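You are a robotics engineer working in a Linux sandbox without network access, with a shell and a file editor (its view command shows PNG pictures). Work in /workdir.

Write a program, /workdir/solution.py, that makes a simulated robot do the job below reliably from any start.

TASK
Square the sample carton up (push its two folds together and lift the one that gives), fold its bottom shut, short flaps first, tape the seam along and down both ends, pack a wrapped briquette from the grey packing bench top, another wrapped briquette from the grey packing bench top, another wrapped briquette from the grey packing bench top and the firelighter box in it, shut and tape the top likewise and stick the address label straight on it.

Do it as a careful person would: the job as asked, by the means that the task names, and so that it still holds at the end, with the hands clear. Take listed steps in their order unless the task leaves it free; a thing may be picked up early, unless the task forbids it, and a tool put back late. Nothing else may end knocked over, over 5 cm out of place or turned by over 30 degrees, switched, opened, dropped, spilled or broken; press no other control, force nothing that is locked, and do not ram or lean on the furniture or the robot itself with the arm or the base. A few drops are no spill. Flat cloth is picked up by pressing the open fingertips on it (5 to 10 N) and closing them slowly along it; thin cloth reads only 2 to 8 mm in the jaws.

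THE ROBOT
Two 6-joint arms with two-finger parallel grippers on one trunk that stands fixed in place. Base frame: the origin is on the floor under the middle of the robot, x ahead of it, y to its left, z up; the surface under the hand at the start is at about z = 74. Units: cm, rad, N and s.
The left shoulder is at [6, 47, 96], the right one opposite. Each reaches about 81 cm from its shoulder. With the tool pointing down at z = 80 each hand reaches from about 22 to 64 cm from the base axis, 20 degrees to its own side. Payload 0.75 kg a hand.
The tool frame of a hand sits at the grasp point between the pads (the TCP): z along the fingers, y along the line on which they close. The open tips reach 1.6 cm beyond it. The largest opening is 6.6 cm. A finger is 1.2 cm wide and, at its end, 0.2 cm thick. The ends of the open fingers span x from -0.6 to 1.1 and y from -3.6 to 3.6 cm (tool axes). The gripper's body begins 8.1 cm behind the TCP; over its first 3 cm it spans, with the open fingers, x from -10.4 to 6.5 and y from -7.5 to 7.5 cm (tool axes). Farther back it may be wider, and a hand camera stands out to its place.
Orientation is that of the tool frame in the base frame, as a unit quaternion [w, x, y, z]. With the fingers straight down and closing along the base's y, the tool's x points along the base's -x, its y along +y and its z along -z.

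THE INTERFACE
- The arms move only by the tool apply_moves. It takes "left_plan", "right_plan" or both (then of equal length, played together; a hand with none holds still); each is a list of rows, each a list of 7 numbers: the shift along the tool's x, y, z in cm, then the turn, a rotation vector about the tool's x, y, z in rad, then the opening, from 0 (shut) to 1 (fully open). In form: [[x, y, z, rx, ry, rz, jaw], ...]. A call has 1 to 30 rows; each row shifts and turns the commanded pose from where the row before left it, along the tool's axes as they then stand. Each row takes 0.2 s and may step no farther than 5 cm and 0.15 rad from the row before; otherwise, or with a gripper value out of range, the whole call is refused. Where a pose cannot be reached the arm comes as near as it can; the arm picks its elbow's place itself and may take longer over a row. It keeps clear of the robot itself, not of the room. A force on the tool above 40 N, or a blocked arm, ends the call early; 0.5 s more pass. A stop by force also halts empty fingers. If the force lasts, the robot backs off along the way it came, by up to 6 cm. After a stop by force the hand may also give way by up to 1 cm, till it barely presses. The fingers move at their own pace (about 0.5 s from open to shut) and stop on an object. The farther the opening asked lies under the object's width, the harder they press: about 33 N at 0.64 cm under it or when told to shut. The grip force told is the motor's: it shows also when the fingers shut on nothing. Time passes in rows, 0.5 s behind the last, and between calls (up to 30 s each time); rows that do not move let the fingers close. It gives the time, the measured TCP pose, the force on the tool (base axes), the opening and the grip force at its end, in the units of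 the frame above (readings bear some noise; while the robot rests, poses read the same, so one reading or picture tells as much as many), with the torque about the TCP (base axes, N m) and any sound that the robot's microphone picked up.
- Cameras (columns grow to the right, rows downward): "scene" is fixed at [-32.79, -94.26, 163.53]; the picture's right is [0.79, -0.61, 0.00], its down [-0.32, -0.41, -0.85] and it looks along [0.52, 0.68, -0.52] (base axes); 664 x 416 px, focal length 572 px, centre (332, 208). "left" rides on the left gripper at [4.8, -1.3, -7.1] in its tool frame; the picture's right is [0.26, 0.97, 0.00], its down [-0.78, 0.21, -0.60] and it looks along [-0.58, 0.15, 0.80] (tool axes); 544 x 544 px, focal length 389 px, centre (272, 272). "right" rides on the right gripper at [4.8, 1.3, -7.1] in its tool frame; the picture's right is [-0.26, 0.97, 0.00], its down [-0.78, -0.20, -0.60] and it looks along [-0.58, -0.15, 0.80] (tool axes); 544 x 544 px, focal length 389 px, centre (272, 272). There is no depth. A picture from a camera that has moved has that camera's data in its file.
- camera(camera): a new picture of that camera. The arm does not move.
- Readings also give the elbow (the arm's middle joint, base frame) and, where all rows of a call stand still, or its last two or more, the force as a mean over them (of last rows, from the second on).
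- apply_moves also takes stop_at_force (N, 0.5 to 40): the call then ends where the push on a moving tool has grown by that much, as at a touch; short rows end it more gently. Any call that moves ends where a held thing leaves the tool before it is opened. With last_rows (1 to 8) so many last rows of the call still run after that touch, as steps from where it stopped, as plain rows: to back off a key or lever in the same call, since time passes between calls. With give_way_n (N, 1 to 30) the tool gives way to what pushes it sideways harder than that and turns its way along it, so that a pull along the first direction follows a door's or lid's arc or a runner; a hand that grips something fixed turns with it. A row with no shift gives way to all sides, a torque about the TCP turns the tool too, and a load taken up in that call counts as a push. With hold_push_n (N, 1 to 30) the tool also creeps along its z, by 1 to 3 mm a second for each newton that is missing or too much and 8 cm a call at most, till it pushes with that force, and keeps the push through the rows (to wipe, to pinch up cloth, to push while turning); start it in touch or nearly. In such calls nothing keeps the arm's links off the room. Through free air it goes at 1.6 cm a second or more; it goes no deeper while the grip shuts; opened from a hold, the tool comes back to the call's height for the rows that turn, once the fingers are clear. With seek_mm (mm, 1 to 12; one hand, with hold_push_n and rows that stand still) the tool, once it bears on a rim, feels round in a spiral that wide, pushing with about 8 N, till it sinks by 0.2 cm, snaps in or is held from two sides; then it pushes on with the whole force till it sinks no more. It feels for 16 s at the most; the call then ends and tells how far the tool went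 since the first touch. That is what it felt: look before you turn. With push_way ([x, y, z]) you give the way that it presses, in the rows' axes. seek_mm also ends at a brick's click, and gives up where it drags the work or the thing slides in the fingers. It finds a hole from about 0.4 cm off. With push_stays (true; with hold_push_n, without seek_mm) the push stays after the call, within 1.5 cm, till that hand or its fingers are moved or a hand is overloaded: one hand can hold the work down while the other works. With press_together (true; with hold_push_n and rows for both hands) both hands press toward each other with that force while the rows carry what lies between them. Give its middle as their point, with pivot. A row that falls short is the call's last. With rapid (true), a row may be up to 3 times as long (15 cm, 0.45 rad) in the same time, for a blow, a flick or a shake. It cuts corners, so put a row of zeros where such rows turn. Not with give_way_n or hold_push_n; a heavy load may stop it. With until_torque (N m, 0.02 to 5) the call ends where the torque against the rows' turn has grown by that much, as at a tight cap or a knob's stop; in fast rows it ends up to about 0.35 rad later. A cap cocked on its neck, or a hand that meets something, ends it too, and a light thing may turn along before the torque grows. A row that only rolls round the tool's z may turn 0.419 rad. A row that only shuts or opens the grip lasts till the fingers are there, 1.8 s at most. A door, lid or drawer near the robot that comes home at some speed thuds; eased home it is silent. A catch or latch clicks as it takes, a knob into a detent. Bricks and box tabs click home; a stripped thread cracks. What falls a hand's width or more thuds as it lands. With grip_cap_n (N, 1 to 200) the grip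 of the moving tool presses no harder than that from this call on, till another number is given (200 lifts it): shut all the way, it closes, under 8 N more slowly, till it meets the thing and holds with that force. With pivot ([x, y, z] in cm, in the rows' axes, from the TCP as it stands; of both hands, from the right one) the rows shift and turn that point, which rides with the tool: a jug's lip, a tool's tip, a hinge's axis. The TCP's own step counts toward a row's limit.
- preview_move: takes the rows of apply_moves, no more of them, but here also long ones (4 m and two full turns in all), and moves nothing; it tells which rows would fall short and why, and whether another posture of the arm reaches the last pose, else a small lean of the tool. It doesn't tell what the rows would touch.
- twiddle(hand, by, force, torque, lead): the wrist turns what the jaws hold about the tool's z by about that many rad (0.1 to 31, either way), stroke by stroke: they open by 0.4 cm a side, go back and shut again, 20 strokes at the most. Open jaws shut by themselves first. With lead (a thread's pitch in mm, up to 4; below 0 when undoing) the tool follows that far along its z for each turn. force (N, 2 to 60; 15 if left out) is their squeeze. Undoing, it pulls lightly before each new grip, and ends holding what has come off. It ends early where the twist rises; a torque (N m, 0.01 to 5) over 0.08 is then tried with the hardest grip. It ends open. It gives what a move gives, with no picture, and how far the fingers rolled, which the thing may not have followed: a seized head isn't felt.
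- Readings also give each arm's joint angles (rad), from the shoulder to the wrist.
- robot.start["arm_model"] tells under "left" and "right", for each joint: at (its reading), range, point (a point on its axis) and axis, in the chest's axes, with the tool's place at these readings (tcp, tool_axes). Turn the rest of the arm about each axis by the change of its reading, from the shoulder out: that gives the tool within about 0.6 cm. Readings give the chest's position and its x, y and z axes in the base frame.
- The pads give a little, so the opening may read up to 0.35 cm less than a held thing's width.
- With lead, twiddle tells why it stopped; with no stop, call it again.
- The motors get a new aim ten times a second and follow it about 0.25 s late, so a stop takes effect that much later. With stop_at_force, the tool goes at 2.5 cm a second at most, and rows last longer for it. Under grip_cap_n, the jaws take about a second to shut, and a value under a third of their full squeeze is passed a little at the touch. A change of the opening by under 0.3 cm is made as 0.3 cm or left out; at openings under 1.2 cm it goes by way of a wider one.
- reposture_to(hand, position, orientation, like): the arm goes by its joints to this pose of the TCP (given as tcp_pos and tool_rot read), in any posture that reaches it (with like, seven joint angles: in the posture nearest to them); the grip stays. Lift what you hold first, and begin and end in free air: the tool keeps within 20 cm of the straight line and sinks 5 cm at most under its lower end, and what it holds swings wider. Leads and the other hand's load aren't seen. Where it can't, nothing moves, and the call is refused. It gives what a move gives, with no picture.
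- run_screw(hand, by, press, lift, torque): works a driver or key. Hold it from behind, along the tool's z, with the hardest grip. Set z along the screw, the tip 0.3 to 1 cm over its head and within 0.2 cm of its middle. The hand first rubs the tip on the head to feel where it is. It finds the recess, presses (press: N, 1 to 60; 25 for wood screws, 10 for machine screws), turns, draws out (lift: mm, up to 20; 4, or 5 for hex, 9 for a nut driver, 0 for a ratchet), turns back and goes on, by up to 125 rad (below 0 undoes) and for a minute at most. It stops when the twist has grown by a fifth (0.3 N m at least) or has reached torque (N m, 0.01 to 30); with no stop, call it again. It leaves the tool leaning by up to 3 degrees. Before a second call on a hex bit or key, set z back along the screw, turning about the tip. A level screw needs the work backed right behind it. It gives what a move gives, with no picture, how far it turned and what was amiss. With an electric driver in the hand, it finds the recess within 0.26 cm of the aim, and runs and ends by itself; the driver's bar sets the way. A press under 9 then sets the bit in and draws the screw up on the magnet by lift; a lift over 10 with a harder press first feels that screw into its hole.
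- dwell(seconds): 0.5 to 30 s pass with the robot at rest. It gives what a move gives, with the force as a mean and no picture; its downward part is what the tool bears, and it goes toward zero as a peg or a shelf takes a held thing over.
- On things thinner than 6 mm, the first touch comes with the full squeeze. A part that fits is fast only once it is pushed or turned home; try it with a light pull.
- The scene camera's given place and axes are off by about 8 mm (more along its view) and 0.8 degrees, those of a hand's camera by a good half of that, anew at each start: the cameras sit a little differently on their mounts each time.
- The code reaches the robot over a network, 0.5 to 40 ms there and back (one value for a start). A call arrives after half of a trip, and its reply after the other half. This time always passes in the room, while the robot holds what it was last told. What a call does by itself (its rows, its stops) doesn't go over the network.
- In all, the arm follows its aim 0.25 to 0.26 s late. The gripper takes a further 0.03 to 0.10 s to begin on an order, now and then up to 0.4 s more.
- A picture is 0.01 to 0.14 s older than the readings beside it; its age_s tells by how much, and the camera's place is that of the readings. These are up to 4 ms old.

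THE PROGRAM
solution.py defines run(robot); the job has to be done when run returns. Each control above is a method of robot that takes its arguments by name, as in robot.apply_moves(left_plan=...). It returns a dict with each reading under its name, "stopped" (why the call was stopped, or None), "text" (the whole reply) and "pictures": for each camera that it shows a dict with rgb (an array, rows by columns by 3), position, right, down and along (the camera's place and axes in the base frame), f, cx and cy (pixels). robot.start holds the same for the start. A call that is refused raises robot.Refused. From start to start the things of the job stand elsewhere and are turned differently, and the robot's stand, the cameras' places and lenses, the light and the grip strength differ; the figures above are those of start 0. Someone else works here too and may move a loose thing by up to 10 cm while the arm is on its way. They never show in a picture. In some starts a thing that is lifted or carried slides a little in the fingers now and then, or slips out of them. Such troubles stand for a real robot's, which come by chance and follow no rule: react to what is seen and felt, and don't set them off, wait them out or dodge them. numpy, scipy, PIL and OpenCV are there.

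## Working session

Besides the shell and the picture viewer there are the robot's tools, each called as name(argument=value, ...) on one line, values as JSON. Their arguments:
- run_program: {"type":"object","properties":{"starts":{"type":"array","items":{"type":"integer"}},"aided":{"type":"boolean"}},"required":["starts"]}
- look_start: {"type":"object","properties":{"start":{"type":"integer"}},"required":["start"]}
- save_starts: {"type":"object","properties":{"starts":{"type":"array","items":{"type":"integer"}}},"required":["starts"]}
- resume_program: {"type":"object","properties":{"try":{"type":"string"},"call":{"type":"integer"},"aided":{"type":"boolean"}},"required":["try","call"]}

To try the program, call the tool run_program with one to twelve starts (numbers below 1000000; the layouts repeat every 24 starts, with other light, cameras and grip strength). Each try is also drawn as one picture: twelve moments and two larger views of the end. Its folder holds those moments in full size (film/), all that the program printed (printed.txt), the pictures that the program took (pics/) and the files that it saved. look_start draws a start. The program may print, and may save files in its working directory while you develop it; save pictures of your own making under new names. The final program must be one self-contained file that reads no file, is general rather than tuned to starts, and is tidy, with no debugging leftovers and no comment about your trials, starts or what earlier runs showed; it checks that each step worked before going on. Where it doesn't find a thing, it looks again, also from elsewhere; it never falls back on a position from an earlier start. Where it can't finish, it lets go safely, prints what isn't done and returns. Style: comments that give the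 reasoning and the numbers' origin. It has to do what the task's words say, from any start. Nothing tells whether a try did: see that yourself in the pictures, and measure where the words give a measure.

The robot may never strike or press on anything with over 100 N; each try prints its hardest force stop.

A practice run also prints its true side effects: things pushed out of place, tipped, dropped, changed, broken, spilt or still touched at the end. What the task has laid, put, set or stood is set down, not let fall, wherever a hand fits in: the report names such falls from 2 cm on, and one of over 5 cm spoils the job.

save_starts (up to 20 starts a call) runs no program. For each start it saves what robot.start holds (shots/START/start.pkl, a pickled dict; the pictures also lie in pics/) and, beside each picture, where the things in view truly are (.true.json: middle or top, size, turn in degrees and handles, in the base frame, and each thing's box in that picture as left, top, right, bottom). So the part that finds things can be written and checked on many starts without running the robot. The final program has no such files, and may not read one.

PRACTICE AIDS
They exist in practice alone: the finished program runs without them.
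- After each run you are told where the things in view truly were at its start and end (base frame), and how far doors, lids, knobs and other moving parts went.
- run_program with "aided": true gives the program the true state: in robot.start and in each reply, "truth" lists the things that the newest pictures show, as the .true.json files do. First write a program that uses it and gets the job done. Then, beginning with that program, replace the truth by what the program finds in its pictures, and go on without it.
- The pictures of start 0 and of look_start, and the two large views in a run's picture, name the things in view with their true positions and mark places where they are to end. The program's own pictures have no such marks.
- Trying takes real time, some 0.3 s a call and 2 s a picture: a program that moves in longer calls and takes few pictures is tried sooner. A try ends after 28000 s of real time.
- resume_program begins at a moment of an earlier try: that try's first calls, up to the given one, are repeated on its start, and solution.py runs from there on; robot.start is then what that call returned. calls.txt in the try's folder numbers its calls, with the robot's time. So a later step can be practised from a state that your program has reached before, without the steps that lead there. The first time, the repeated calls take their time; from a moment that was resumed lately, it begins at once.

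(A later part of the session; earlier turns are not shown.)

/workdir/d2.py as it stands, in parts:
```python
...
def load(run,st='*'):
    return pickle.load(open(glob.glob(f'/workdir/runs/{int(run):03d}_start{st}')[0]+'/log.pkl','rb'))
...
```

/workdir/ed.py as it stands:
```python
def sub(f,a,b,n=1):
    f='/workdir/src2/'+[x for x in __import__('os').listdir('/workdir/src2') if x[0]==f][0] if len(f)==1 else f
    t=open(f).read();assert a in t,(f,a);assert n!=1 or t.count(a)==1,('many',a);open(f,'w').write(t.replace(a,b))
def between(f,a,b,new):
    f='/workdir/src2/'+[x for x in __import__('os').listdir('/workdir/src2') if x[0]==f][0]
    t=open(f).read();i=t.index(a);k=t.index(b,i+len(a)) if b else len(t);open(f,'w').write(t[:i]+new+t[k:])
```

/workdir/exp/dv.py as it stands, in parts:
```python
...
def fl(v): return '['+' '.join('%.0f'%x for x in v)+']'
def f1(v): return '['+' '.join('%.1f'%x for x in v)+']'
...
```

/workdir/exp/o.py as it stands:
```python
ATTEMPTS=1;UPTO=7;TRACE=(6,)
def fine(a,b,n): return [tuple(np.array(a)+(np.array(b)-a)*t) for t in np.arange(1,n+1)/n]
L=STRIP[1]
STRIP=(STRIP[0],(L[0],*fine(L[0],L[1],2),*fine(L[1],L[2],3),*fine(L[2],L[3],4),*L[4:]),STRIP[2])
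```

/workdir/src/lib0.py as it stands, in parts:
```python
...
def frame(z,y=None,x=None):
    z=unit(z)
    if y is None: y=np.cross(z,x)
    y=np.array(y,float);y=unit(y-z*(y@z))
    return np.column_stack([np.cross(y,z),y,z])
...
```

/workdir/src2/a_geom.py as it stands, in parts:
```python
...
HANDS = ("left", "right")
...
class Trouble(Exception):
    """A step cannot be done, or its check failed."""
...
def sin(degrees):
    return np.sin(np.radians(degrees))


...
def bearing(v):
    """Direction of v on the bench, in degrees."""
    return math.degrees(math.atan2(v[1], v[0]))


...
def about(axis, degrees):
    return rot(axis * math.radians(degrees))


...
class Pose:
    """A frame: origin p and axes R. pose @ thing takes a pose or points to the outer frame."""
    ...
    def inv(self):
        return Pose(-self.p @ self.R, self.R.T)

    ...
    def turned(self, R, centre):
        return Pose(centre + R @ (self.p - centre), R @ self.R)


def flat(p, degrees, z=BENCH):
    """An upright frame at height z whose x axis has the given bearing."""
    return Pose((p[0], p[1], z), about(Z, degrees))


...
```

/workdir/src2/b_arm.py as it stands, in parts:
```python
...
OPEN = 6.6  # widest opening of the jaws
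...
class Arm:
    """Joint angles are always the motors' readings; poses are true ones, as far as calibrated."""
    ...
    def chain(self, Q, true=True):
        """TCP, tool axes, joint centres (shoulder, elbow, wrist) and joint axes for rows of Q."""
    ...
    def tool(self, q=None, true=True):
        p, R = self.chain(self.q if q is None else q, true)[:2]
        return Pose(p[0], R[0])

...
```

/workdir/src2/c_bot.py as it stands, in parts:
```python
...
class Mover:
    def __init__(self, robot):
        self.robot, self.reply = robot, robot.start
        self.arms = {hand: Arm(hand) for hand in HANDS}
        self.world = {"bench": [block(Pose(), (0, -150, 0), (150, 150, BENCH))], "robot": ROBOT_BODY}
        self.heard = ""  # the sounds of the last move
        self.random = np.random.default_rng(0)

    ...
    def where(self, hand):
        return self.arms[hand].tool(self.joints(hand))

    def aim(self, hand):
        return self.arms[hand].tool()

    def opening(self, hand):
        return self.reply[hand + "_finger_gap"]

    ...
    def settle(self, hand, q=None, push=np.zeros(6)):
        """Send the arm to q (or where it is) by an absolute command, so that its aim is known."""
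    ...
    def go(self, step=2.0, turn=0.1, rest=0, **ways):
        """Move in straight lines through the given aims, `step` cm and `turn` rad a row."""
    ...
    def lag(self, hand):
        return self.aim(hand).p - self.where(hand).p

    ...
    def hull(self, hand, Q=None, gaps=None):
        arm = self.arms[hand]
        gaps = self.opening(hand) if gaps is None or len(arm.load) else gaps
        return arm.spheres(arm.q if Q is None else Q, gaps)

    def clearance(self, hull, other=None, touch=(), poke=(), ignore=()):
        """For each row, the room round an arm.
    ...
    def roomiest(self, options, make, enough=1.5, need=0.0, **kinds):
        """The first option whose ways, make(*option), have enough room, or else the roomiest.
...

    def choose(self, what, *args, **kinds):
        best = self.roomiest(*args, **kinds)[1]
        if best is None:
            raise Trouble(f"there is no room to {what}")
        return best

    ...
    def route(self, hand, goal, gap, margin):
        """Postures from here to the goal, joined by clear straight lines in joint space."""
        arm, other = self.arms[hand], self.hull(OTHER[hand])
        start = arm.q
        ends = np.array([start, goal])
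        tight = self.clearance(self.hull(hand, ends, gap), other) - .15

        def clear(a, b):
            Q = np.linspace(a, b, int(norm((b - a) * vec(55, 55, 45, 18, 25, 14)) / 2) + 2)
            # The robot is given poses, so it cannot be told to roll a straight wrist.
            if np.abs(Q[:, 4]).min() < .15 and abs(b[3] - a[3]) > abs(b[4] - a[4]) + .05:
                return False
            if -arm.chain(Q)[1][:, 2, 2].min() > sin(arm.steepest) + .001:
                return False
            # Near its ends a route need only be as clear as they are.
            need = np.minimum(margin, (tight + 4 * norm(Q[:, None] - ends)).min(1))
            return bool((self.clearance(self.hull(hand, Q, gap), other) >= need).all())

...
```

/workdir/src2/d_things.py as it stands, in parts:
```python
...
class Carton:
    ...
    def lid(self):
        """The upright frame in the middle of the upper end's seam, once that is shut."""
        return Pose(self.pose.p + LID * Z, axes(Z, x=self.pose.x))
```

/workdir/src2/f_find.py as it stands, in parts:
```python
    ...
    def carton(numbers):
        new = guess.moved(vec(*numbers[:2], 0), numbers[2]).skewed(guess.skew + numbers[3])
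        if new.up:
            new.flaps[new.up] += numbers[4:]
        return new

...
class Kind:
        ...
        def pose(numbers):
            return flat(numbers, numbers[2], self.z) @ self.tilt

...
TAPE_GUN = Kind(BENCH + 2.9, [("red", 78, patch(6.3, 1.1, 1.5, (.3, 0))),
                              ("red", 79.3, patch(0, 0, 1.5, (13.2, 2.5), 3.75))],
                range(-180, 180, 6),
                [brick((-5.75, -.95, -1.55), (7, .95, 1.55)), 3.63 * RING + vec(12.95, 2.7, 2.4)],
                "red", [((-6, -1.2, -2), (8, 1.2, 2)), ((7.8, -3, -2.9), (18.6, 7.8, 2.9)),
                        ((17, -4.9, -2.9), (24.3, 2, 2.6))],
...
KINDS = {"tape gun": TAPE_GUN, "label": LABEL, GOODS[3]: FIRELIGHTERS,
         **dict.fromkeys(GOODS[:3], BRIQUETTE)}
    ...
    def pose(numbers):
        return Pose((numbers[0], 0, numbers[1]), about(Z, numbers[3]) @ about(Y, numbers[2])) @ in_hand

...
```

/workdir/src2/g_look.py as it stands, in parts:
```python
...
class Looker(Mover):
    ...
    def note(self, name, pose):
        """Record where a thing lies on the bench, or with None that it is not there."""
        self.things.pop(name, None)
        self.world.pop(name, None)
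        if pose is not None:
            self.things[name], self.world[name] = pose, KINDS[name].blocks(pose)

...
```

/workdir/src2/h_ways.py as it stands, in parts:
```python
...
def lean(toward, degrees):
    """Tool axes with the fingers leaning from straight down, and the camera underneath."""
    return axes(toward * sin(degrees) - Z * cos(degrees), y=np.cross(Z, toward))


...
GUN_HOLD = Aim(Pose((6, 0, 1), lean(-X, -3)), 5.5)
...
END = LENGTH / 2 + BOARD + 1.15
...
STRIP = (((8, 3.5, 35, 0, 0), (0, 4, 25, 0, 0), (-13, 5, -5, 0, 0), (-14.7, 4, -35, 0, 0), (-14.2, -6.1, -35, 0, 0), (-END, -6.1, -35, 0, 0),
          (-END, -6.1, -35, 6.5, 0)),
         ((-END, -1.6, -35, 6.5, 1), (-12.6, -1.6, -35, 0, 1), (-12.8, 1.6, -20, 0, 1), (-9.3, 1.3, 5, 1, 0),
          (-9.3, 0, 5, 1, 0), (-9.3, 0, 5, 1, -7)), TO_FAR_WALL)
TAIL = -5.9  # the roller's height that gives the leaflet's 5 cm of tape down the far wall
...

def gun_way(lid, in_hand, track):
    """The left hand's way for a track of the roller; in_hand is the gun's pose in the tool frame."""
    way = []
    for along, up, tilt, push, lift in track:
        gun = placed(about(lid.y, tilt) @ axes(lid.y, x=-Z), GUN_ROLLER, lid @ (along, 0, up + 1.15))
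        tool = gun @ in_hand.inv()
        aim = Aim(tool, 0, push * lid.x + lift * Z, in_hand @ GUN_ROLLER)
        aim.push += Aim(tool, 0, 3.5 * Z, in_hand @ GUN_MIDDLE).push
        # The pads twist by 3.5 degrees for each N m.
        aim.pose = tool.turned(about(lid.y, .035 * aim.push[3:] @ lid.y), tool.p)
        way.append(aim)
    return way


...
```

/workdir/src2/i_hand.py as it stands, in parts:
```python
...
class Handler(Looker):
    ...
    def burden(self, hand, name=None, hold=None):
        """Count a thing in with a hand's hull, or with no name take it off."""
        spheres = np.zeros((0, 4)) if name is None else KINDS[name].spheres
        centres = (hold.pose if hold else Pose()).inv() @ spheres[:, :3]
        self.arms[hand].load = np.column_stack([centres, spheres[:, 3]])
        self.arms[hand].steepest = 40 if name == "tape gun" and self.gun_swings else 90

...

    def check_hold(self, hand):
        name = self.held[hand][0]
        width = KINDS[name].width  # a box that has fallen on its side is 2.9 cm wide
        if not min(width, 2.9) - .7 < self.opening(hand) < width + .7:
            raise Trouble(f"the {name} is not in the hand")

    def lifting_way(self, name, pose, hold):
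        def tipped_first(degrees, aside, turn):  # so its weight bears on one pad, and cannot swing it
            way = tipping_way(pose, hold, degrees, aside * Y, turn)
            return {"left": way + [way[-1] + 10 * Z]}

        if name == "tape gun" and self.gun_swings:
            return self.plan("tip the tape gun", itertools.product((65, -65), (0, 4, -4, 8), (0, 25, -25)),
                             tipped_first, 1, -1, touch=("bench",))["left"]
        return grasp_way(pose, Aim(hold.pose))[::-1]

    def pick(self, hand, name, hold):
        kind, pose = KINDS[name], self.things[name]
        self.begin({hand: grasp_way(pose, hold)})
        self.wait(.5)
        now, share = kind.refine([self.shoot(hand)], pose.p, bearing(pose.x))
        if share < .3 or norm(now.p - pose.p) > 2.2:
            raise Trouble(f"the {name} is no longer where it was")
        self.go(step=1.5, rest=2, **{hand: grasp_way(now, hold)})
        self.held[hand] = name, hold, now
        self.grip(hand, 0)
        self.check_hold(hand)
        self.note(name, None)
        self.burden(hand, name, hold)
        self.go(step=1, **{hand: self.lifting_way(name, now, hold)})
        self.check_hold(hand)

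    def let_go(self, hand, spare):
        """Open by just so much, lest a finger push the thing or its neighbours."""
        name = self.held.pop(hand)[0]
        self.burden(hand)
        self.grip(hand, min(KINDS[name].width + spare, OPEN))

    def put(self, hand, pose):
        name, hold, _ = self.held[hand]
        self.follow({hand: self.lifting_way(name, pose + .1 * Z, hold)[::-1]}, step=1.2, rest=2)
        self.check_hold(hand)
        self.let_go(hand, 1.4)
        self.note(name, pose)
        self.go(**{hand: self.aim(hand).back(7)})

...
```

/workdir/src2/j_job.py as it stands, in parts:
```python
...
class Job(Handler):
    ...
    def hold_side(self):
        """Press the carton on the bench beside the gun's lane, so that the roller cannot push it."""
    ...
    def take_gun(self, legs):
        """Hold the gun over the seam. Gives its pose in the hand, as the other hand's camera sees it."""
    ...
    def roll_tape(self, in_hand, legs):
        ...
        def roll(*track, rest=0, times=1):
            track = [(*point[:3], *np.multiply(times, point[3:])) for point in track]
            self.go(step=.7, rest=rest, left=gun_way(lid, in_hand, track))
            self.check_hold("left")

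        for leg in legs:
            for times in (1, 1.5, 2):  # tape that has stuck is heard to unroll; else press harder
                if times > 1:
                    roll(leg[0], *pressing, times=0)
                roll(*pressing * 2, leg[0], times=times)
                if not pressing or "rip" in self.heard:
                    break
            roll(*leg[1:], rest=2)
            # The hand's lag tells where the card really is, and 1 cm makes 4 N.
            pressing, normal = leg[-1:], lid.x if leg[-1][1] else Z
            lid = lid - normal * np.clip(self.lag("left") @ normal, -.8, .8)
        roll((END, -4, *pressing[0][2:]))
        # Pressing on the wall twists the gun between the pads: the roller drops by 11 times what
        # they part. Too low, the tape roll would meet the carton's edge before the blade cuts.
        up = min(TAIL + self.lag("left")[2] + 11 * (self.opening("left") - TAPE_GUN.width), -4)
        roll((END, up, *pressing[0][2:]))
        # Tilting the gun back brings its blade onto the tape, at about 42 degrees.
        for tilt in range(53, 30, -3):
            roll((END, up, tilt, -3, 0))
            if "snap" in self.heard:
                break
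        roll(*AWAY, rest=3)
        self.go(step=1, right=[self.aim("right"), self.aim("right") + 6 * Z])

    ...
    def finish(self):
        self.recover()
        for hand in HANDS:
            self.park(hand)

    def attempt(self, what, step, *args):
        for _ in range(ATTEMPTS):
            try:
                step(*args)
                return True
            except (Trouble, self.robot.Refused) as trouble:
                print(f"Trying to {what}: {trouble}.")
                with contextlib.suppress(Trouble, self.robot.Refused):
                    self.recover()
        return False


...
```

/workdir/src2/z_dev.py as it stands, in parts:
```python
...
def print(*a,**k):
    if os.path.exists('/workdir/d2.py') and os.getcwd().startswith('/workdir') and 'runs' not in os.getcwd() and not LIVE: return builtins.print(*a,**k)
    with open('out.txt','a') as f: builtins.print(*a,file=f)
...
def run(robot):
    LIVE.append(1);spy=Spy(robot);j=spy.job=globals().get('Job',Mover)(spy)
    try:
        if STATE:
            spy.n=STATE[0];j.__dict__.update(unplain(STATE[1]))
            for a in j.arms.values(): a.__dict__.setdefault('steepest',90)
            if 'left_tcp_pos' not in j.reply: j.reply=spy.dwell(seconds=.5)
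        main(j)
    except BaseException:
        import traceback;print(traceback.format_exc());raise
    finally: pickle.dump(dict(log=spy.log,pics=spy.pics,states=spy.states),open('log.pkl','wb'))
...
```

```bash
cd /workdir && cat > tmp/e1.py <<'EOF'
from ed import *
sub('h','''def gun_way(lid, in_hand, track):
    """The left hand's way for a track of the roller; in_hand is the gun's pose in the tool frame."""
    way = []
''','''def gun_way(lid, in_hand, track, parted=0):
    """The left hand's way for a track of the roller; in_hand is the gun's pose in the tool frame.

    The wrist makes good the gun's twist between the pads: 3.5 degrees for each N m. A weak grip is
    also pried open, by 1 cm for 50 degrees; `parted` is how far, under the usual 0.8 N m.
    """
    way, give = [], 3.5 + 50 * np.clip(parted, 0, .3) / .8
''')
sub('h','''        # The pads twist by 3.5 degrees for each N m.
        aim.pose = tool.turned(about(lid.y, .035 * aim.push[3:] @ lid.y), tool.p)''','''        aim.pose = tool.turned(about(lid.y, give * aim.push[3:] @ lid.y / 100), tool.p)''')
sub('j','''            self.go(step=.7, rest=rest, left=gun_way(lid, in_hand, track))
''','''            parted = self.opening("left") - TAPE_GUN.width
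            self.go(step=.7, rest=rest, left=gun_way(lid, in_hand, track, parted))
''')
between('j','''        # Pressing on the wall twists the gun''','''        roll((END, up, *pressing''','''        # Too low, the tape roll would meet the carton's edge before the blade cuts.
        up = min(TAIL + self.lag("left")[2], -4)
''')
sub('j','''        self.go(step=1, right=[self.aim("right"), self.aim("right") + 6 * Z])''','''        self.go(step=1, right=[self.aim("right") + up * Z - back * lid.x
                               for up, back in ((0, 0), (1.5, 0), (6, 2.5))])''')
sub('c','''            if -arm.chain(Q)[1][:, 2, 2].min() > sin(arm.steepest) + .001:''','''            if arm.chain(Q)[1][:, 2, 2].min() < steepest:''')
sub('c','''        tight = self.clearance(self.hull(hand, ends, gap), other) - .15
''','''        tight = self.clearance(self.hull(hand, ends, gap), other) - .15
        steepest = min(-sin(arm.steepest), *arm.chain(ends)[1][:, 2, 2] - .05) - .001
''')
sub('c','''    def choose(self, what, *args, **kinds):
        best = self.roomiest(*args, **kinds)[1]''','''    def choose(self, what, options, make, enough=1.5, need=0.0, **kinds):
        best = self.roomiest(options, make, enough, need - self.slack, **kinds)[1]''')
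sub('c','''        self.random = np''','''        self.slack = 0  # how much less room than usual will do, once a step has failed
        self.random = np''')
sub('j','''        for _ in range(ATTEMPTS):
            try:''','''        for failures in range(ATTEMPTS):
            self.slack = min(.4 * failures, 1)  # the hull is about that much larger than the hand
            try:''')
sub('i','''        self.note(name, None)
        self.burden(hand, name, hold)''','''        self.note(name, None)
        # Lifted level, the gun swings round in a grip of under 27 N.
        self.gun_swings |= name == "tape gun" and self.reply["left_gripper_force"] < 27
        self.burden(hand, name, hold)''')
between('i','''    def check_hold(self, hand):''','''    def lifting_way''','''    def grips(self, hand):
        width = KINDS[self.held[hand][0]].width  # a box that has fallen on its side is 2.9 cm wide
        return min(width, 2.9) - .7 < self.opening(hand) < width + .7

    def check_hold(self, hand):
        if not self.grips(hand):
            raise Trouble(f"the {self.held[hand][0]} is not in the hand")

''')
between('i','''        for hand in HANDS:
            self.settle(hand)''','''        for hand in HANDS:
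            self.retreat''','''        slipped = "left the tool" in str(self.reply.get("stopped"))
        for hand in HANDS:
            self.settle(hand)
        for hand, (name, hold, origin) in list(self.held.items()):
            if self.grips(hand) and not slipped:
                self.put(hand, origin)
            else:  # it will be looked for under the hand
                lost = self.where(hand) @ hold.pose.inv()
                self.note(name, flat(lost.p, bearing(lost.x), origin.p[2]))
                self.gun_fell |= name == "tape gun"
                self.let_go(hand, OPEN)
''')
sub('z','''            for a in j.arms.values(): a.__dict__.setdefault('steepest',90)
''','')
sub('z','LIVE=[]','LIVE=[];Arm.steepest=90')
EOF
PYTHONPATH=. python3 tmp/e1.py; cat > tmp/gf2.py <<'EOF'
exec(open('/workdir/d2.py').read())
for run in map(int,sys.argv[1:]):
  for d in sorted(glob.glob(f'runs/{run:03d}_start*')):
    st=d.split('start')[1];L=load(run,st);was=False;o=[]
    for n,name,r in L['log']:
        h=(L['states'][n].get('held') or {}).get('left',[0])[0]=='tape gun'
        if h and not was: o.append(r['left_gripper_force'])
        was=h
    if o: print(run,st,o,end='; ')
EOF
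./py tmp/gf2.py 81 91; echo "ATTEMPTS=1;UPTO=16" > exp/o.py; ./m 91:141 661
```

```text
81 100 [33.1, 33.0]; 81 101 [26.5, 25.8, 26.2]; 81 103 [28.9, 28.6]; 81 104 [33.1]; 81 105 [33.1, 33.4]; 81 110 [26.8, 27.1]; 81 116 [25.2, 25.6]; 81 117 [33.0]; 81 96 [32.8, 32.9]; 81 97 [33.1, 32.9]; 81 99 [30.9, 32.7]; 91 120 [22.0, 22.3, 21.8]; 91 127 [33.1, 33.5]; 91 129 [33.0, 32.8, 33.0]; 91 135 [30.9, 31.1]; 91 137 [32.9, 33.2]; 91 141 [20.2, 20.4, 19.9, 19.6]; 
```

resume_program(try="091_start141", call=661, aided=true)

```text
start 141: the program ran to its end; ended at 1649 s after 66 calls; force stops 0; side effects: order gun is still touched; picture: runs/094_start141/film.png
truly, at the start (base frame, cm): wrapped briquette middle [34.2, 14.8, 75.9], turned 20.0 degrees; sample carton inside top [33.8, 45.1, 81.8], turned -95.0 degrees; wrapped briquette middle [39.9, 5.9, 75.9], turned -11.0 degrees; wrapped briquette middle [40.5, -14.0, 75.9], turned -13.0 degrees; firelighter box middle [48.7, -3.4, 75.5], turned -15.0 degrees; address label middle [57.1, 12.7, 81.5], turned -100.0 degrees; sample carton back bottom flap middle [28.2, 30.5, 75.1], turned to 0.0 degrees (shut 90.0, open 0.0); sample carton back wall middle [37.1, 29.8, 75.1], turned to 178.0 degrees (shut 90.0, open 0.0); sample carton right bottom flap middle [28.3, 27.0, 74.4], turned to -0.0 degrees (shut 90.0, open 0.0); sample carton right wall middle [36.8, 26.3, 74.4], turned to 2.0 degrees (shut 90.0, open 0.0); sample carton front bottom flap middle [29.4, 45.4, 74.2], turned to 0.0 degrees (shut 90.0, open 0.0); sample carton back top flap middle [45.9, 29.1, 75.1], turned to 0.0 degrees (shut 90.0, open 0.0); sample carton left bottom flap middle [30.1, 48.9, 74.8], turned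 to 0.0 degrees (shut 90.0, open 0.0); sample carton left wall middle [38.5, 48.2, 74.8], turned to 2.0 degrees (shut 90.0, open 0.0); sample carton front top flap middle [47.1, 44.0, 74.2], turned to 0.0 degrees (shut 90.0, open 0.0); sample carton left top flap middle [47.0, 47.6, 74.8], turned to 0.0 degrees (shut 90.0, open 0.0)
truly, at the end (base frame, cm): address label middle [57.1, 12.7, 81.5], turned -100.0 degrees; sample carton left top flap middle [36.3, 29.2, 83.9], turned to 90.0 degrees (shut 90.0, open 0.0); sample carton back top flap middle [29.8, 23.7, 84.3], turned to 90.0 degrees (shut 90.0, open 0.0); sample carton left wall middle [37.7, 32.7, 79.2], turned to 89.1 degrees (shut 90.0, open 0.0); sample carton front top flap middle [37.1, 21.0, 84.3], turned to 90.3 degrees (shut 90.0, open 0.0); sample carton back wall middle [26.3, 25.2, 79.2], turned to 90.9 degrees (shut 90.0, open 0.0); grate middle [49.0, -33.2, 74.8], turned 0.0 degrees; ash pan middle [49.7, -48.0, 75.8], turned -90.0 degrees; narrow clay tile middle [61.9, -35.5, 79.0], turned -90.0 degrees
truly, parts that move: sample carton back bottom flap turns from 90 (shut) to 0 (open) degrees: 0 at the start, 0 to 90.6 on the way, 90 at the end; sample carton back wall turns from 90 (shut) to 0 (open) degrees: 178 at the start, 45 to 178 on the way, 90.9 at the end; sample carton right bottom flap turns from 90 (shut) to 0 (open) degrees: -0 at the start, -0 to 172 on the way, 89.7 at the end; sample carton right wall turns from 90 (shut) to 0 (open) degrees: 2 at the start, 2 to 135 on the way, 89.1 at the end; sample carton front bottom flap turns from 90 (shut) to 0 (open) degrees: 0 at the start, -0.5 to 90.6 on the way, 90 at the end; sample carton back top flap turns from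 90 (shut) to 0 (open) degrees: 0 at the start, -1.7 to 90.3 on the way, 90 at the end; sample carton left bottom flap turns from 90 (shut) to 0 (open) degrees: 0 at the start, 0 to 172 on the way, 89.7 at the end; sample carton left wall turns from 90 (shut) to 0 (open) degrees: 2 at the start, 2 to 135 on the way, 89.1 at the end
```

```bash
cd /workdir && grep -v "reposture" runs/094_*/out.txt | cut -c1-170
```

```text
== 14 tack the top shut @661 t=1492.4
  #667 carton [33.4 22.0 68.0] 88 [51 90 54 92] sh 0.71 err [0.1 -0.0 0.0 0.2] true 89 [52 88 53 88]
  #670 tape gun [45.1 68.4 -4.0] err [-0.1 0.2 -0.0]
   in hand [0.4 0.8 0.5] [0.0 -1.7 2.8]
#686 l [ 33.7  25.4 103.3] d [-0.2  0.2 -0.4] r0.5 F [ 1. -1.  4.] g 2.18  {'heard': 'rip'}
#687 l [ 36.7  32.7 103.3] d [-0.1  0.3  0. ] r0.4 F [ 1. -2.  3.] g 2.18  {'heard': 'rip, rip'}
#688 l [43.1 48.6 96. ] d [-0.1  0.4 -0. ] r1.5 F [-2. -2. -2.] g 2.18  {'heard': 'rip'}
#689 l [43.3 49.  90.5] d [-0.1  0.4 -0.1] r0.8 F [ 2.  5. -4.] g 2.26  {'heard': 'rip'}
#690 l [43.4 49.3 89.4] d [-0.1  0.1 -0.2] r1.3 F [ 1.  4. -2.] g 2.29  {'heard': 'rip'}
#692 l [41.8 45.3 93.1] d [-0.1  0.2 -0.1] r0.4 F [ 2.  4. -8.] g 2.41  {'heard': 'rip'}
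#696 l [40.6 42.5 95.3] d [-0.   0.7 -0. ] r1.1 F [ 3.  5. -7.] g 2.59  {'heard': 'snap'}
  #702 carton [33.4 22.0 67.9] 88 [90 90 90 92] sh 0.75 err [0.1 -0.1 0.0 -0.1] true 89 [90 90 90 90]
== 15 tape the top @702 t=1584.5
  #705 carton [33.5 22.0 67.8] 88 [90 90 90 92] sh 0.77 err [0.2 -0.1 0.0 -0.2] true 89 [90 90 90 90]
   in hand [0.1 0.4 0.4] [0.0 -2.2 1.5]
#717 l [23.1 -1.3 91.7] d [-0.2  0.2  0.1] r1.9 F [-2. -5. -4.] g 2.7  {'heard': 'rip'}
#718 l [23.2 -1.2 96.2] d [-0.   0.3 -0.5] r1.1 F [-2. -9. -8.] g 2.92  {'heard': 'rip, snap, rip'}
  !! #718  < wrapped tape roll_tape roll(-12.450000000000001, -1.6, -35, np.float64(6.5), np.float64(1.0)) check_hold>
Trying to tape the top: the tape gun is not in the hand.
#721 l [23.2 -0.9 95.7] d [-0.3 -0.1 -0.1] r0.6 F [-0. -1. -2.] g 6.59  {'heard': 'snap'}
GAVE UP
END 727 1648.8
```

```bash
cd /workdir && ls -t exp | head -80 | paste -sd' '; ls; grep -h "^GUN_HOLD\|^GUN_GRIP" runs/*/solution.py | uniq -c; cat NOTES* notes* 2>/dev/null | head -50
```

```text
o.py dv.py inh.py sqtrace.py sv.py l2.py w.py l1.py v9.py v8.py v7.py v6.py v5.py v4.py v3.py v2.py v1.py u2.py u1.py t7.py t6.py t5.py a2.py a1.py t4.py g1.py f4.py f3.py f2.py f1.py r1.py t3.py s5.py s4.py s3.py c.py grip.py t2.py gun.py t1.py sq2.py sq.py cal.py
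build.py
calfit.py
calfit2.py
d2.py
dev.py
dry.py
dry0.py
ed.py
exp
fmap.py
go
lg.py
m
mk.py
mont.py
pics
py
runs
servo.py
shots
show.py
sim.py
simall
solution.py
src
src2
src2_old
start0
tapes.py
tmp
tr
unf.py
     76 GUN_HOLD = Aim(Pose((6, 0, 1), lean(-X, -3)), 5.5)
```

```bash
cd /workdir; for f in grip g1 inh gun; do echo "--- $f"; cut -c1-240 exp/$f.py | head -30; done; grep -l "def main" runs/0[0-3]*/solution.py | while read f; do if grep -q "$(sed -n 3p exp/grip.py | cut -c1-30 | sed 's/[][]/./g')" $f; then echo $f; fi; done
```

```text
--- grip
def main(b):
    b.go(right=([34,-35,105],frame(-Z,Y)),left=([30,15,95],frame(-Z,Y)))
    b.jgo('right',*viewpose('right',A(30,-22,106),A(30,15,106),-Z))
    for y in(Y,X,-X):
        for j in(1,0):
            b.go(left=(None,frame(-Z,y),j),wait=4,quiet=True);b.look('right')
            if y is Y: b.look('left')
        b.go(left=(None,frame(-Z,Y)),quiet=True)
    b.jgo('left',A(30,5,106),frame(-Y,x=-Z))
    for j in(1,0):
        b.go(left=(None,None,j),wait=4,quiet=True);b.look('right')
    b.jgo('left',A(30,40,106),frame(-Z,Y),1)
    for e in(A(34,20,100),A(34,20,84),A(22,20,104)):
        b.jgo('left',*viewpose('left',e,A(17,20,78),X+Z*.01));b.look('left')
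--- g1
def main(j):
    j.robot.verbose=False
    peek(j,'left',(38,46,104),(38,46,76),-Y)
    peek(j,'left',(48,22,88),(42,44,77),-Z) if 0 else None
    j.world.pop('gun')
    for u,dz,t in((5,.4,0),(5.5,.9,0),(6,1.4,0),(6.6,.5,20),(7,.5,35)):
        T=j.robot.truth.get('red tape gun');G=flat(T['handles'][0],T['yaw'],76.9) if T else GUN
        g=G@Pose((u,0,dz),axes((sin(t),0,-cos(t)),x=-X))
        j.go(left=[Aim(g+Z*6,5.5),g],step=1.5,rest=2);print(u,dz,t,'at',G.inv()@j.where('left').p,j.grip('left',0))
        j.go(left=g+Z*10)
        for k in range(2):
            j.robot.camera(camera='left');print('  tilt',j.robot.truth.get('red tape gun',{}).get('tilt'));dwell(j,8)
        j.go(left=g);j.grip('left',5.5);j.go(left=g+Z*6);j.robot.camera(camera='left')
--- inh
ATTEMPTS=1;UPTO=6
def inh(j,tag):
    s=j.robot
    for c in ('scene','left','right'):
        s.camera(camera=c);t=s.fresh.get('red tape gun')
        if t: break
    if t:
        W=j.where('left');a,b=W.inv()@t['handles'][0],W.inv()@t['centre'];N=GUN_HOLD.pose.inv()
        R=Rotation.align_vectors([b-a],[N.R@vec(9.34,1.7,0)])[0].as_matrix()
        print(f'#{s.n}',tag,'handle',f1(a-N.p),'mid',f1(b-N@vec(9.34,1.7,0)),'rot',f1(np.degrees(rotvec(R))),'down in tool',f1(-Z@W.R),'g',j.opening('left'),j.reply['left_gripper_force'])
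--- gun
usecal(18)
CAMP={'left':A(4.8,-1.3,-7.1),'right':A(4.8,1.3,-7.1)}
CAMA={'left':unit([-.58,.15,.8]),'right':unit([-.58,-.15,.8])}
def viewpose(h,eye,at,up=Z):
    # the part of the picture above the fingers looks at the point; 'up' is where the tool's -x goes
    a=unit(CAMA[h]+A(.15,0,.1));F0=frame(a,x=X);F1=frame(np.array(at,float)-eye,x=-np.array(up,float));R=F1@F0.T
    return np.array(eye,float)-R@CAMP[h],R
GU=5.
ROLLER=A(-(23.1-GU),-3.7,0)
def gunpose(c,tilt,d=Y):
    # roller centre c, moving along d; tilt>0 leans the handle forward
    z=np.cross(d,Z);R=rot(-z*rad(tilt))@frame(z,x=Z)
    return np.array(c,float)-R@ROLLER,R
```

```bash
cd /workdir && cat > exp/o.py <<'EOF'
def main(j):
    j.robot.verbose=False
    for u,dz in ((6,1),(5.5,.1),(4.9,-.8),(6.3,1.6)):
        if dz!=1:
            j.put('left',j.held['left'][2]);GUN_HOLD.pose=Pose((u,0,dz),lean(-X,-3))
        try:
            ih=j.take_gun(STRIP);j.hold_side();lid=j.carton.lid
            j.go(step=.7,left=gun_way(lid,ih,STRIP[0][:-1]))
            for F in (0,3.5,5,6.5,8,10,0):
                j.go(step=.7,rest=3,left=gun_way(lid,ih,[(-END,-6.1,-35,F,0)]))
                print(u,dz,'F',F,'g',j.opening('left'),'lag',f1(j.lag('left')@lid.R),'read',fl(np.array(j.reply['left_ft_force'])@lid.R),'T %.2f'%(np.array(j.reply['left_wrist_torque'])@lid.y),j.reply['left_gripper_force'],j.heard)
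            j.go(step=.7,left=gun_way(lid,ih,STRIP[0][-2::-1]));print(j.heard)
            j.go(step=1, right=[j.aim("right") + up * Z - back * lid.x for up, back in ((0, 0), (1.5, 0), (6, 2.5))])
        except Trouble as e: print(e)
    j.put('left',j.held['left'][2])
EOF
./m 91:120 321
```

```text
(no output)
```

resume_program(try="091_start120", call=321, aided=true)

```text
start 120: the program ran to its end; ended at 1128 s after 126 calls; force stops 0; side effects: none; picture: runs/095_start120/film.png
truly, at the start (base frame, cm): wrapped briquette middle [32.6, -2.4, 75.9], turned -4.0 degrees; sample carton inside top [33.7, 42.7, 81.8], turned -61.0 degrees; firelighter box middle [48.8, -8.9, 75.5], turned 163.0 degrees; address label middle [54.8, 13.0, 81.5], turned -128.0 degrees; ash pan middle [49.8, -48.0, 75.8], turned -90.0 degrees; sample carton left wall middle [35.9, 48.0, 74.8], turned to 2.0 degrees (shut 90.0, open 0.0); sample carton left bottom flap middle [28.5, 43.8, 74.8], turned to 0.0 degrees (shut 90.0, open 0.0); sample carton front bottom flap middle [29.8, 40.6, 74.2], turned to 0.0 degrees (shut 90.0, open 0.0); sample carton left top flap middle [43.3, 52.1, 74.8], turned to 0.0 degrees (shut 90.0, open 0.0); sample carton front top flap middle [45.4, 49.2, 74.2], turned to 0.0 degrees (shut 90.0, open 0.0); stove frame middle [60.3, -66.0, 81.5], turned -90.0 degrees; sample carton back wall middle [44.9, 31.8, 75.1], turned to 178.0 degrees (shut 90.0, open 0.0); sample carton back bottom flap middle [37.1, 27.5, 75.1], turned to 0.0 degrees (shut 90.0, open 0.0); sample carton back top flap middle [52.7, 36.1, 75.1], turned to 0.0 degrees (shut 90.0, open 0.0); grate middle [49.0, -33.2, 74.8], turned 0.0 degrees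; narrow clay tile middle [61.9, -35.5, 79.0], turned -90.0 degrees
truly, at the end (base frame, cm): wrapped briquette middle [32.7, -9.8, 75.9], turned 2.0 degrees; sample carton inside top [35.2, 24.2, 91.1], turned -120.0 degrees; wrapped briquette middle [38.8, -17.4, 75.9], turned 178.0 degrees; wrapped briquette middle [32.6, -2.4, 75.9], turned -4.0 degrees; firelighter box middle [53.7, -13.6, 75.5], turned 166.0 degrees; address label middle [54.8, 13.0, 81.5], turned -128.0 degrees; sample carton right bottom flap middle [31.5, 17.6, 90.8], turned to 98.3 degrees (shut 90.0, open 0.0); sample carton back bottom flap middle [38.4, 22.0, 91.7], turned to 90.7 degrees (shut 90.0, open 0.0); red tape gun middle [47.4, 71.8, 76.9], turned 21.0 degrees; sample carton back wall middle [41.7, 20.1, 86.6], turned to 91.4 degrees (shut 90.0, open 0.0); sample carton right wall middle [29.6, 14.3, 86.6], turned to 88.6 degrees (shut 90.0, open 0.0); sample carton front bottom flap middle [31.8, 26.1, 91.7], turned to 90.2 degrees (shut 90.0, open 0.0); sample carton right top flap middle [29.5, 14.4, 78.2], turned to -0.0 degrees (shut 90.0, open 0.0); sample carton left wall middle [40.7, 33.8, 86.6], turned to 88.6 degrees (shut 90.0, open 0.0); sample carton left top flap middle [40.7, 33.8, 78.2], turned to 0.0 degrees (shut 90.0, open 0.0); label feeder middle [56.8, 11.4, 77.7], turned -128.0 degrees
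truly, parts that move: sample carton left wall turns from 90 (shut) to 0 (open) degrees: 2 at the start, 2 to 88.6 on the way, 88.6 at the end; sample carton left bottom flap turns from 90 (shut) to 0 (open) degrees: 0 at the start, 0 to 0 on the way, 0 at the end; sample carton front bottom flap turns from 90 (shut) to 0 (open) degrees: 0 at the start, 0 to 90.6 on the way, 90.2 at the end; sample carton left top flap turns from 90 (shut) to 0 (open) degrees: 0 at the start, 0 to 0 on the way, 0 at the end; sample carton front top flap turns from 90 (shut) to 0 (open) degrees: 0 at the start, 0 to 0 on the way, 0 at the end; sample carton back wall turns from 90 (shut) to 0 (open) degrees: 178 at the start, 91.4 to 178 on the way, 91.4 at the end; sample carton back bottom flap turns from 90 (shut) to 0 (open) degrees: 0 at the start, 0 to 90.7 on the way, 90.7 at the end; sample carton back top flap turns from 90 (shut) to 0 (open) degrees: 0 at the start, 0 to 1 on the way, 0.9 at the end
```

```bash
cd /workdir && grep -v "reposture" runs/095_*/out.txt | cut -c1-170
```

```text
   in hand [0.0 0.2 -0.0] [0.0 -0.3 0.6]
6 1 F 0 g 2.17 lag [-0.0 -0.1 0.5] read [-4 -2 -6] T 0.11 21.9 
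6 1 F 3.5 g 2.17 lag [-0.1 -0.1 0.5] read [-5 -1 -6] T 0.47 22.2 
6 1 F 5 g 2.2 lag [-0.1 -0.1 0.4] read [-6 0 -5] T 0.54 22.7 
6 1 F 6.5 g 2.27 lag [-0.5 0.2 0.4] read [-5 -0 -5] T 0.58 21.9 
6 1 F 8 g 2.34 lag [-0.7 0.2 0.4] read [-6 -1 -5] T 0.65 22.7 
6 1 F 10 g 2.42 lag [-0.9 0.3 0.3] read [-6 1 -5] T 0.79 22.1 
6 1 F 0 g 2.2 lag [-0.2 0.0 0.4] read [-1 -1 -5] T 0.07 22.3 

  #352 tape gun [38.7 66.9 21.1] err [-0.6 0.1 0.1]
   in hand [0.2 0.8 0.3] [0.0 -1.1 2.6]
5.5 0.1 F 0 g 2.17 lag [-0.0 0.0 0.5] read [-4 -1 -7] T 0.11 22.6 
5.5 0.1 F 3.5 g 2.17 lag [-0.3 0.2 0.5] read [-6 -1 -4] T 0.35 21.6 
5.5 0.1 F 5 g 2.17 lag [-0.3 0.2 0.5] read [-5 -1 -6] T 0.50 22.0 
5.5 0.1 F 6.5 g 2.24 lag [-0.5 0.2 0.5] read [-5 -0 -4] T 0.57 22.1 
5.5 0.1 F 8 g 2.31 lag [-0.8 0.4 0.4] read [-6 -1 -4] T 0.61 22.2 
5.5 0.1 F 10 g 2.42 lag [-1.2 0.7 0.4] read [-4 -0 -3] T 0.69 22.6 
5.5 0.1 F 0 g 2.17 lag [-0.2 0.1 0.5] read [-2 -1 -5] T 0.08 22.3 

  #391 tape gun [39.1 66.9 21.0] err [-0.7 0.0 -0.0]
the tape gun has turned in the fingers
  #412 tape gun [38.8 66.9 20.1] err [-0.6 0.0 0.1]
   in hand [0.2 0.7 0.6] [0.0 -1.8 2.6]
6.3 1.6 F 0 g 2.17 lag [-0.0 0.1 0.5] read [-3 -1 -6] T 0.06 22.0 
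6.3 1.6 F 3.5 g 2.17 lag [-0.3 0.2 0.5] read [-5 -0 -6] T 0.33 22.1 
6.3 1.6 F 5 g 2.17 lag [-0.3 0.2 0.4] read [-5 -1 -6] T 0.48 22.3 
6.3 1.6 F 6.5 g 2.2 lag [-0.4 0.2 0.4] read [-6 -0 -5] T 0.51 21.6 
6.3 1.6 F 8 g 2.27 lag [-0.7 0.4 0.3] read [-4 0 -4] T 0.57 21.8 
6.3 1.6 F 10 g 2.34 lag [-1.0 0.5 0.4] read [-6 0 -4] T 0.70 22.1 
6.3 1.6 F 0 g 2.27 lag [-0.2 0.0 0.4] read [-3 -1 -6] T 0.06 22.3 
```

```bash
cd /workdir && for s in 091_start127 091_start135 081_start116 081_start110; do sed -n '/== 15/,/== 16/p' runs/$s/out.txt | grep heard | head -3 | cut -c1-130; echo; done; grep -h heard runs/090_*/out.txt | cut -c1-130 | head -40
```

```text
#704 l [21.8  0.  91.9] d [ 0.5  0.3 -0.6] r1.4 F [-2. -7. -7.] g 2.16  {'heard': 'rip'}
#705 l [22.   0.5 96.4] d [ 0.5  0.4 -0.7] r0.9 F [-2. -6. -8.] g 2.19  {'heard': 'snap, rip, rip'}
#707 l [ 27.9  13.3 103.5] d [ 0.2  0.1 -0.1] r1.7 F [ 1. -2.  8.] g 2.16  {'heard': 'rip'}

#626 l [23.8  1.6 91.7] d [ 0.1  0.4 -0.7] r0.7 F [-2. -7. -7.] g 2.18  {'heard': 'rip'}
#627 l [24.   2.  96.2] d [ 0.2  0.6 -0.8] r1.2 F [-2. -7. -7.] g 2.26  {'heard': 'snap, rip'}
#629 l [ 29.5  14.9 103.3] d [0.  0.2 0.2] r2.1 F [ 1.  0. 10.] g 2.18  {'heard': 'rip'}

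#658 l [25.9 -2.7 92. ] d [ 0.2  0.3 -0.5] r1.1 F [-2. -5. -6.] g 2.18  {'heard': 'rip'}
#659 l [ 29.3   6.6 104. ] d [ 0.   0.  -0.4] r1.6 F [-0. -5. -7.] g 2.18  {'heard': 'snap, rip'}
#660 l [ 30.9  11.1 103.7] d [0.2 0.2 0.1] r1.6 F [0. 0. 7.] g 2.18  {'heard': 'rip'}

#638 l [23.7 -2.4 92.1] d [ 0.1  0.  -0.7] r0.4 F [-2. -7. -6.] g 2.18  {'heard': 'rip'}
#639 l [ 28.    5.8 104. ] d [ 0.3 -0.2 -0.5] r1.3 F [-0. -4. -6.] g 2.17  {'heard': 'snap, rip'}
#640 l [ 30.4  10.3 103.8] d [ 0.3 -0.   0.1] r1.5 F [1. 0. 8.] g 2.17  {'heard': 'rip'}

#337 l [ 22.9  -2.1 101.5] d [ 1.3  0.6 -0.7] r3.8 F [-2. -5. -8.] g 2.38  {'heard': 'rip'}
#339 l [ 22.9  -2.1 103.9] d [ 1.3  0.7 -0.4] r3.6 F [-2. -5. -8.] g 2.42  {'heard': 'rip'}
#343 l [22.8 -2.2 99.4] d [0.1 0.  0.3] r0.6 F [-0. -1. -2.] g 2.17  {'heard': 'snap'}
```

```bash
cd /workdir && cat > tmp/e1.py <<'EOF'
from ed import *
between('h','def gun_way(','    for along, up, tilt, push, lift in track','''def gun_way(lid, in_hand, track):
    """The left hand's way for a track of the roller; in_hand is the gun's pose in the tool frame."""
    way = []
''')
sub('h','''        aim.pose = tool.turned(about(lid.y, give * aim.push[3:] @ lid.y / 100), tool.p)''','''        # The pads twist by 3.5 degrees for each N m.
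        aim.pose = tool.turned(about(lid.y, .035 * aim.push[3:] @ lid.y), tool.p)''')
between('j','''            parted = self.opening("left") - TAPE_GUN.width''','''            # The hand's lag tells''','''            self.go(step=.7, rest=rest, left=gun_way(lid, in_hand, track))
            self.check_hold("left")

        def drop():
            """How far the roller is under its aim. Pressing on a wall twists the gun and pries a
            weak grip open; the roller then sinks by 11 times what the pads part."""
            return self.lag("left")[2] + 11 * (self.opening("left") - TAPE_GUN.width)

        for leg in legs:
            (along, up, *how), least = leg[0], 1.5 if pressing and drop() > 1.2 else 1
            for times in (least, least + .4, 2.2):  # tape that has stuck is heard to unroll
                if times > least:
                    roll(leg[0], *pressing, times=0)
                roll(*pressing * 2, leg[0], times=times)
                if not pressing or "rip" in self.heard:
                    break
            if up < 0:  # the tape tears if it leaves the wall over 2 cm before the edge
                roll((along, up + np.clip(drop() - .6, 0, 2.2), *how), times=times)
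            roll(*leg[1:], rest=2)
''')
sub('j','up = min(TAIL + self.lag("left")[2], -4)','up = min(TAIL + drop(), -4)')
between('i','''    def grips(self, hand):''','''    def check_hold''','''    def grips(self, hand):
        width = KINDS[self.held[hand][0]].width  # a box that has fallen on its side is 2.9 cm wide
        most = OPEN if len(self.arms[hand].load) else width + .7  # once lifted, it may pry the jaws
        return min(width, 2.9) - .7 < self.opening(hand) < most

''')
EOF
PYTHONPATH=. python3 tmp/e1.py; sed -n '/def roll_tape/,/def tack/p' src2/j_job.py; echo "ATTEMPTS=2;UPTO=16" > exp/o.py; ./m 91:141 661
```

```text
    def roll_tape(self, in_hand, legs):
        lid, pressing = self.carton.lid, ()

        def roll(*track, rest=0, times=1):
            track = [(*point[:3], *np.multiply(times, point[3:])) for point in track]
            self.go(step=.7, rest=rest, left=gun_way(lid, in_hand, track))
            self.check_hold("left")

        def drop():
            """How far the roller is under its aim. Pressing on a wall twists the gun and pries a
            weak grip open; the roller then sinks by 11 times what the pads part."""
            return self.lag("left")[2] + 11 * (self.opening("left") - TAPE_GUN.width)

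        for leg in legs:
            (along, up, *how), least = leg[0], 1.5 if pressing and drop() > 1.2 else 1
            for times in (least, least + .4, 2.2):  # tape that has stuck is heard to unroll
                if times > least:
                    roll(leg[0], *pressing, times=0)
                roll(*pressing * 2, leg[0], times=times)
                if not pressing or "rip" in self.heard:
                    break
            if up < 0:  # the tape tears if it leaves the wall over 2 cm before the edge
                roll((along, up + np.clip(drop() - .6, 0, 2.2), *how), times=times)
            roll(*leg[1:], rest=2)
            # The hand's lag tells where the card really is, and 1 cm makes 4 N.
            pressing, normal = leg[-1:], lid.x if leg[-1][1] else Z
            lid = lid - normal * np.clip(self.lag("left") @ normal, -.8, .8)
        roll((END, -4, *pressing[0][2:]))
        # Too low, the tape roll would meet the carton's edge before the blade cuts.
        up = min(TAIL + drop(), -4)
        roll((END, up, *pressing[0][2:]))
        # Tilting the gun back brings its blade onto the tape, at about 42 degrees.
        for tilt in range(53, 30, -3):
            roll((END, up, tilt, -3, 0))
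            if "snap" in self.heard:
                break
        roll(*AWAY, rest=3)
        self.go(step=1, right=[self.aim("right") + up * Z - back * lid.x
                               for up, back in ((0, 0), (1.5, 0), (6, 2.5))])

    def tack(self, end):
```

resume_program(try="091_start141", call=661, aided=true)

```text
start 141: the program ran to its end; ended at 1727 s after 95 calls; force stops 0; side effects: none; picture: runs/096_start141/film.png
truly, at the start (base frame, cm): wrapped briquette middle [34.2, 14.8, 75.9], turned 20.0 degrees; sample carton inside top [33.8, 45.1, 81.8], turned -95.0 degrees; wrapped briquette middle [39.9, 5.9, 75.9], turned -11.0 degrees; wrapped briquette middle [40.5, -14.0, 75.9], turned -13.0 degrees; firelighter box middle [48.7, -3.4, 75.5], turned -15.0 degrees; address label middle [57.1, 12.7, 81.5], turned -100.0 degrees; sample carton back bottom flap middle [28.2, 30.5, 75.1], turned to 0.0 degrees (shut 90.0, open 0.0); sample carton back wall middle [37.1, 29.8, 75.1], turned to 178.0 degrees (shut 90.0, open 0.0); sample carton right bottom flap middle [28.3, 27.0, 74.4], turned to -0.0 degrees (shut 90.0, open 0.0); sample carton right wall middle [36.8, 26.3, 74.4], turned to 2.0 degrees (shut 90.0, open 0.0); sample carton front bottom flap middle [29.4, 45.4, 74.2], turned to 0.0 degrees (shut 90.0, open 0.0); sample carton back top flap middle [45.9, 29.1, 75.1], turned to 0.0 degrees (shut 90.0, open 0.0); sample carton left bottom flap middle [30.1, 48.9, 74.8], turned to 0.0 degrees (shut 90.0, open 0.0); sample carton left wall middle [38.5, 48.2, 74.8], turned to 2.0 degrees (shut 90.0, open 0.0); sample carton front top flap middle [47.1, 44.0, 74.2], turned to 0.0 degrees (shut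 90.0, open 0.0); sample carton left top flap middle [47.0, 47.6, 74.8], turned to 0.0 degrees (shut 90.0, open 0.0)
truly, at the end (base frame, cm): sample carton middle [40.5, 19.3, 79.2], turned -112.0 degrees; address label middle [57.1, 12.7, 81.5], turned -100.0 degrees; sample carton left top flap middle [36.1, 28.9, 83.9], turned to 90.0 degrees (shut 90.0, open 0.0); sample carton back top flap middle [29.7, 23.4, 84.3], turned to 89.9 degrees (shut 90.0, open 0.0); sample carton left wall middle [37.5, 32.4, 79.2], turned to 89.1 degrees (shut 90.0, open 0.0); sample carton front top flap middle [37.0, 20.7, 84.3], turned to 90.3 degrees (shut 90.0, open 0.0); sample carton back wall middle [26.2, 24.8, 79.2], turned to 90.9 degrees (shut 90.0, open 0.0); sample carton left bottom flap middle [36.1, 28.9, 74.5], turned to 89.7 degrees (shut 90.0, open 0.0); grate middle [49.0, -33.2, 74.8], turned 0.0 degrees; ash pan middle [49.7, -48.0, 75.8], turned -90.0 degrees; narrow clay tile middle [61.9, -35.5, 79.0], turned -90.0 degrees
truly, parts that move: sample carton back bottom flap turns from 90 (shut) to 0 (open) degrees: 0 at the start, 0 to 0 on the way, 0 at the end; sample carton back wall turns from 90 (shut) to 0 (open) degrees: 178 at the start, 90.9 to 178 on the way, 90.9 at the end; sample carton right bottom flap turns from 90 (shut) to 0 (open) degrees: -0 at the start, -0 to 89.7 on the way, 89.7 at the end; sample carton right wall turns from 90 (shut) to 0 (open) degrees: 2 at the start, 2 to 89.1 on the way, 89.1 at the end; sample carton front bottom flap turns from 90 (shut) to 0 (open) degrees: 0 at the start, 0 to 89.9 on the way, 89.9 at the end; sample carton back top flap turns from 90 (shut) to 0 (open) degrees: 0 at the start, 0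 to 90.3 on the way, 89.9 at the end; sample carton left bottom flap turns from 90 (shut) to 0 (open) degrees: 0 at the start, 0 to 89.7 on the way, 89.7 at the end; sample carton left wall turns from 90 (shut) to 0 (open) degrees: 2 at the start, 2 to 89.1 on the way, 89.1 at the end
```

```bash
cd /workdir && grep -v "reposture" runs/096_*/out.txt | cut -c1-170
```

```text
== 14 tack the top shut @661 t=1492.4
  #667 carton [33.4 22.0 68.1] 88 [51 90 54 92] sh 0.72 err [0.1 -0.1 0.0 0.2] true 89 [52 88 53 88]
  #670 tape gun [45.1 68.3 -4.0] err [-0.1 0.1 -0.0]
   in hand [0.4 0.6 0.8] [0.0 -2.3 1.9]
#686 l [ 33.6  25.3 103.2] d [-0.1  0.3 -0.3] r0.4 F [ 0. -0.  6.] g 2.18  {'heard': 'rip'}
#687 l [ 36.6  32.6 103.4] d [-0.1  0.3 -0. ] r0.3 F [ 1. -3.  3.] g 2.18  {'heard': 'rip, rip'}
#688 l [43.2 49.  95.7] d [-0.1  0.4 -0.1] r1.2 F [-2. -1. -3.] g 2.18  {'heard': 'rip'}
#689 l [43.1 48.9 90.6] d [-0.1  0.1  0.1] r1.1 F [ 3.  4. -4.] g 2.26  {'heard': 'rip'}
#696 l [40.4 42.2 96.8] d [-0.1  0.1 -0.1] r1.0 F [ 2.  4. -7.] g 2.33  {'heard': 'snap'}
  #702 carton [33.5 22.0 68.0] 88 [90 90 90 92] sh 0.76 err [0.1 -0.0 0.0 -0.1] true 89 [90 90 90 90]
== 15 tape the top @702 t=1583.4
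  #705 carton [33.5 22.0 68.0] 88 [90 90 90 92] sh 0.75 err [0.2 -0.0 0.0 -0.1] true 89 [90 90 90 90]
   in hand [0.3 0.5 0.7] [0.0 -2.2 1.8]
#717 l [23.  -1.3 91.8] d [ 0.4  0.6 -0.5] r1.7 F [-2. -6. -6.] g 2.29  {'heard': 'rip'}
#718 l [23.3 -0.6 96.3] d [ 1.2  1.1 -0.6] r3.8 F [-2. -8. -7.] g 2.59  {'heard': 'rip, snap, rip'}
#719 l [23.3 -0.6 98.5] d [ 1.2  1.  -0.5] r4.1 F [-2. -4. -8.] g 2.59  {'heard': 'rip'}
#721 l [ 28.5  12.4 103.5] d [0.  0.2 0.7] r2.0 F [ 1. -1. 12.] g 2.18  {'heard': 'rip'}
#722 l [ 35.7  30.1 104.3] d [-0.2  0.5 -0.1] r0.8 F [ 0. -2.  1.] g 2.18  {'heard': 'rip, rip, rip, rip, rip'}
#723 l [ 37.   33.2 104.3] d [-0.3  0.2 -0.1] r1.1 F [ 2. -3.  2.] g 2.18  {'heard': 'rip'}
#725 l [43.5 49.5 91.5] d [-0.2 -0.2  0.2] r1.9 F [ 2.  5. -2.] g 2.33  {'heard': 'rip'}
#726 l [43.4 49.2 90.4] d [-0.3 -0.2 -0.1] r0.7 F [ 2.  4. -1.] g 2.41  {'heard': 'rip'}
#734 l [40.  40.9 98.8] d [-0.2 -0.   0.1] r1.3 F [ 3.  2. -6.] g 2.41  {'heard': 'snap'}
  #746 tape gun [45.3 68.6 -4.0] err [-0.2 0.1 0.0]
  #752 carton [33.4 22.0 68.3] 88 [90 90 90 92] sh 0.72 err [0.1 -0.1 0.0 0.2] true 89 [90 90 90 90]
END 756 1726.7
```

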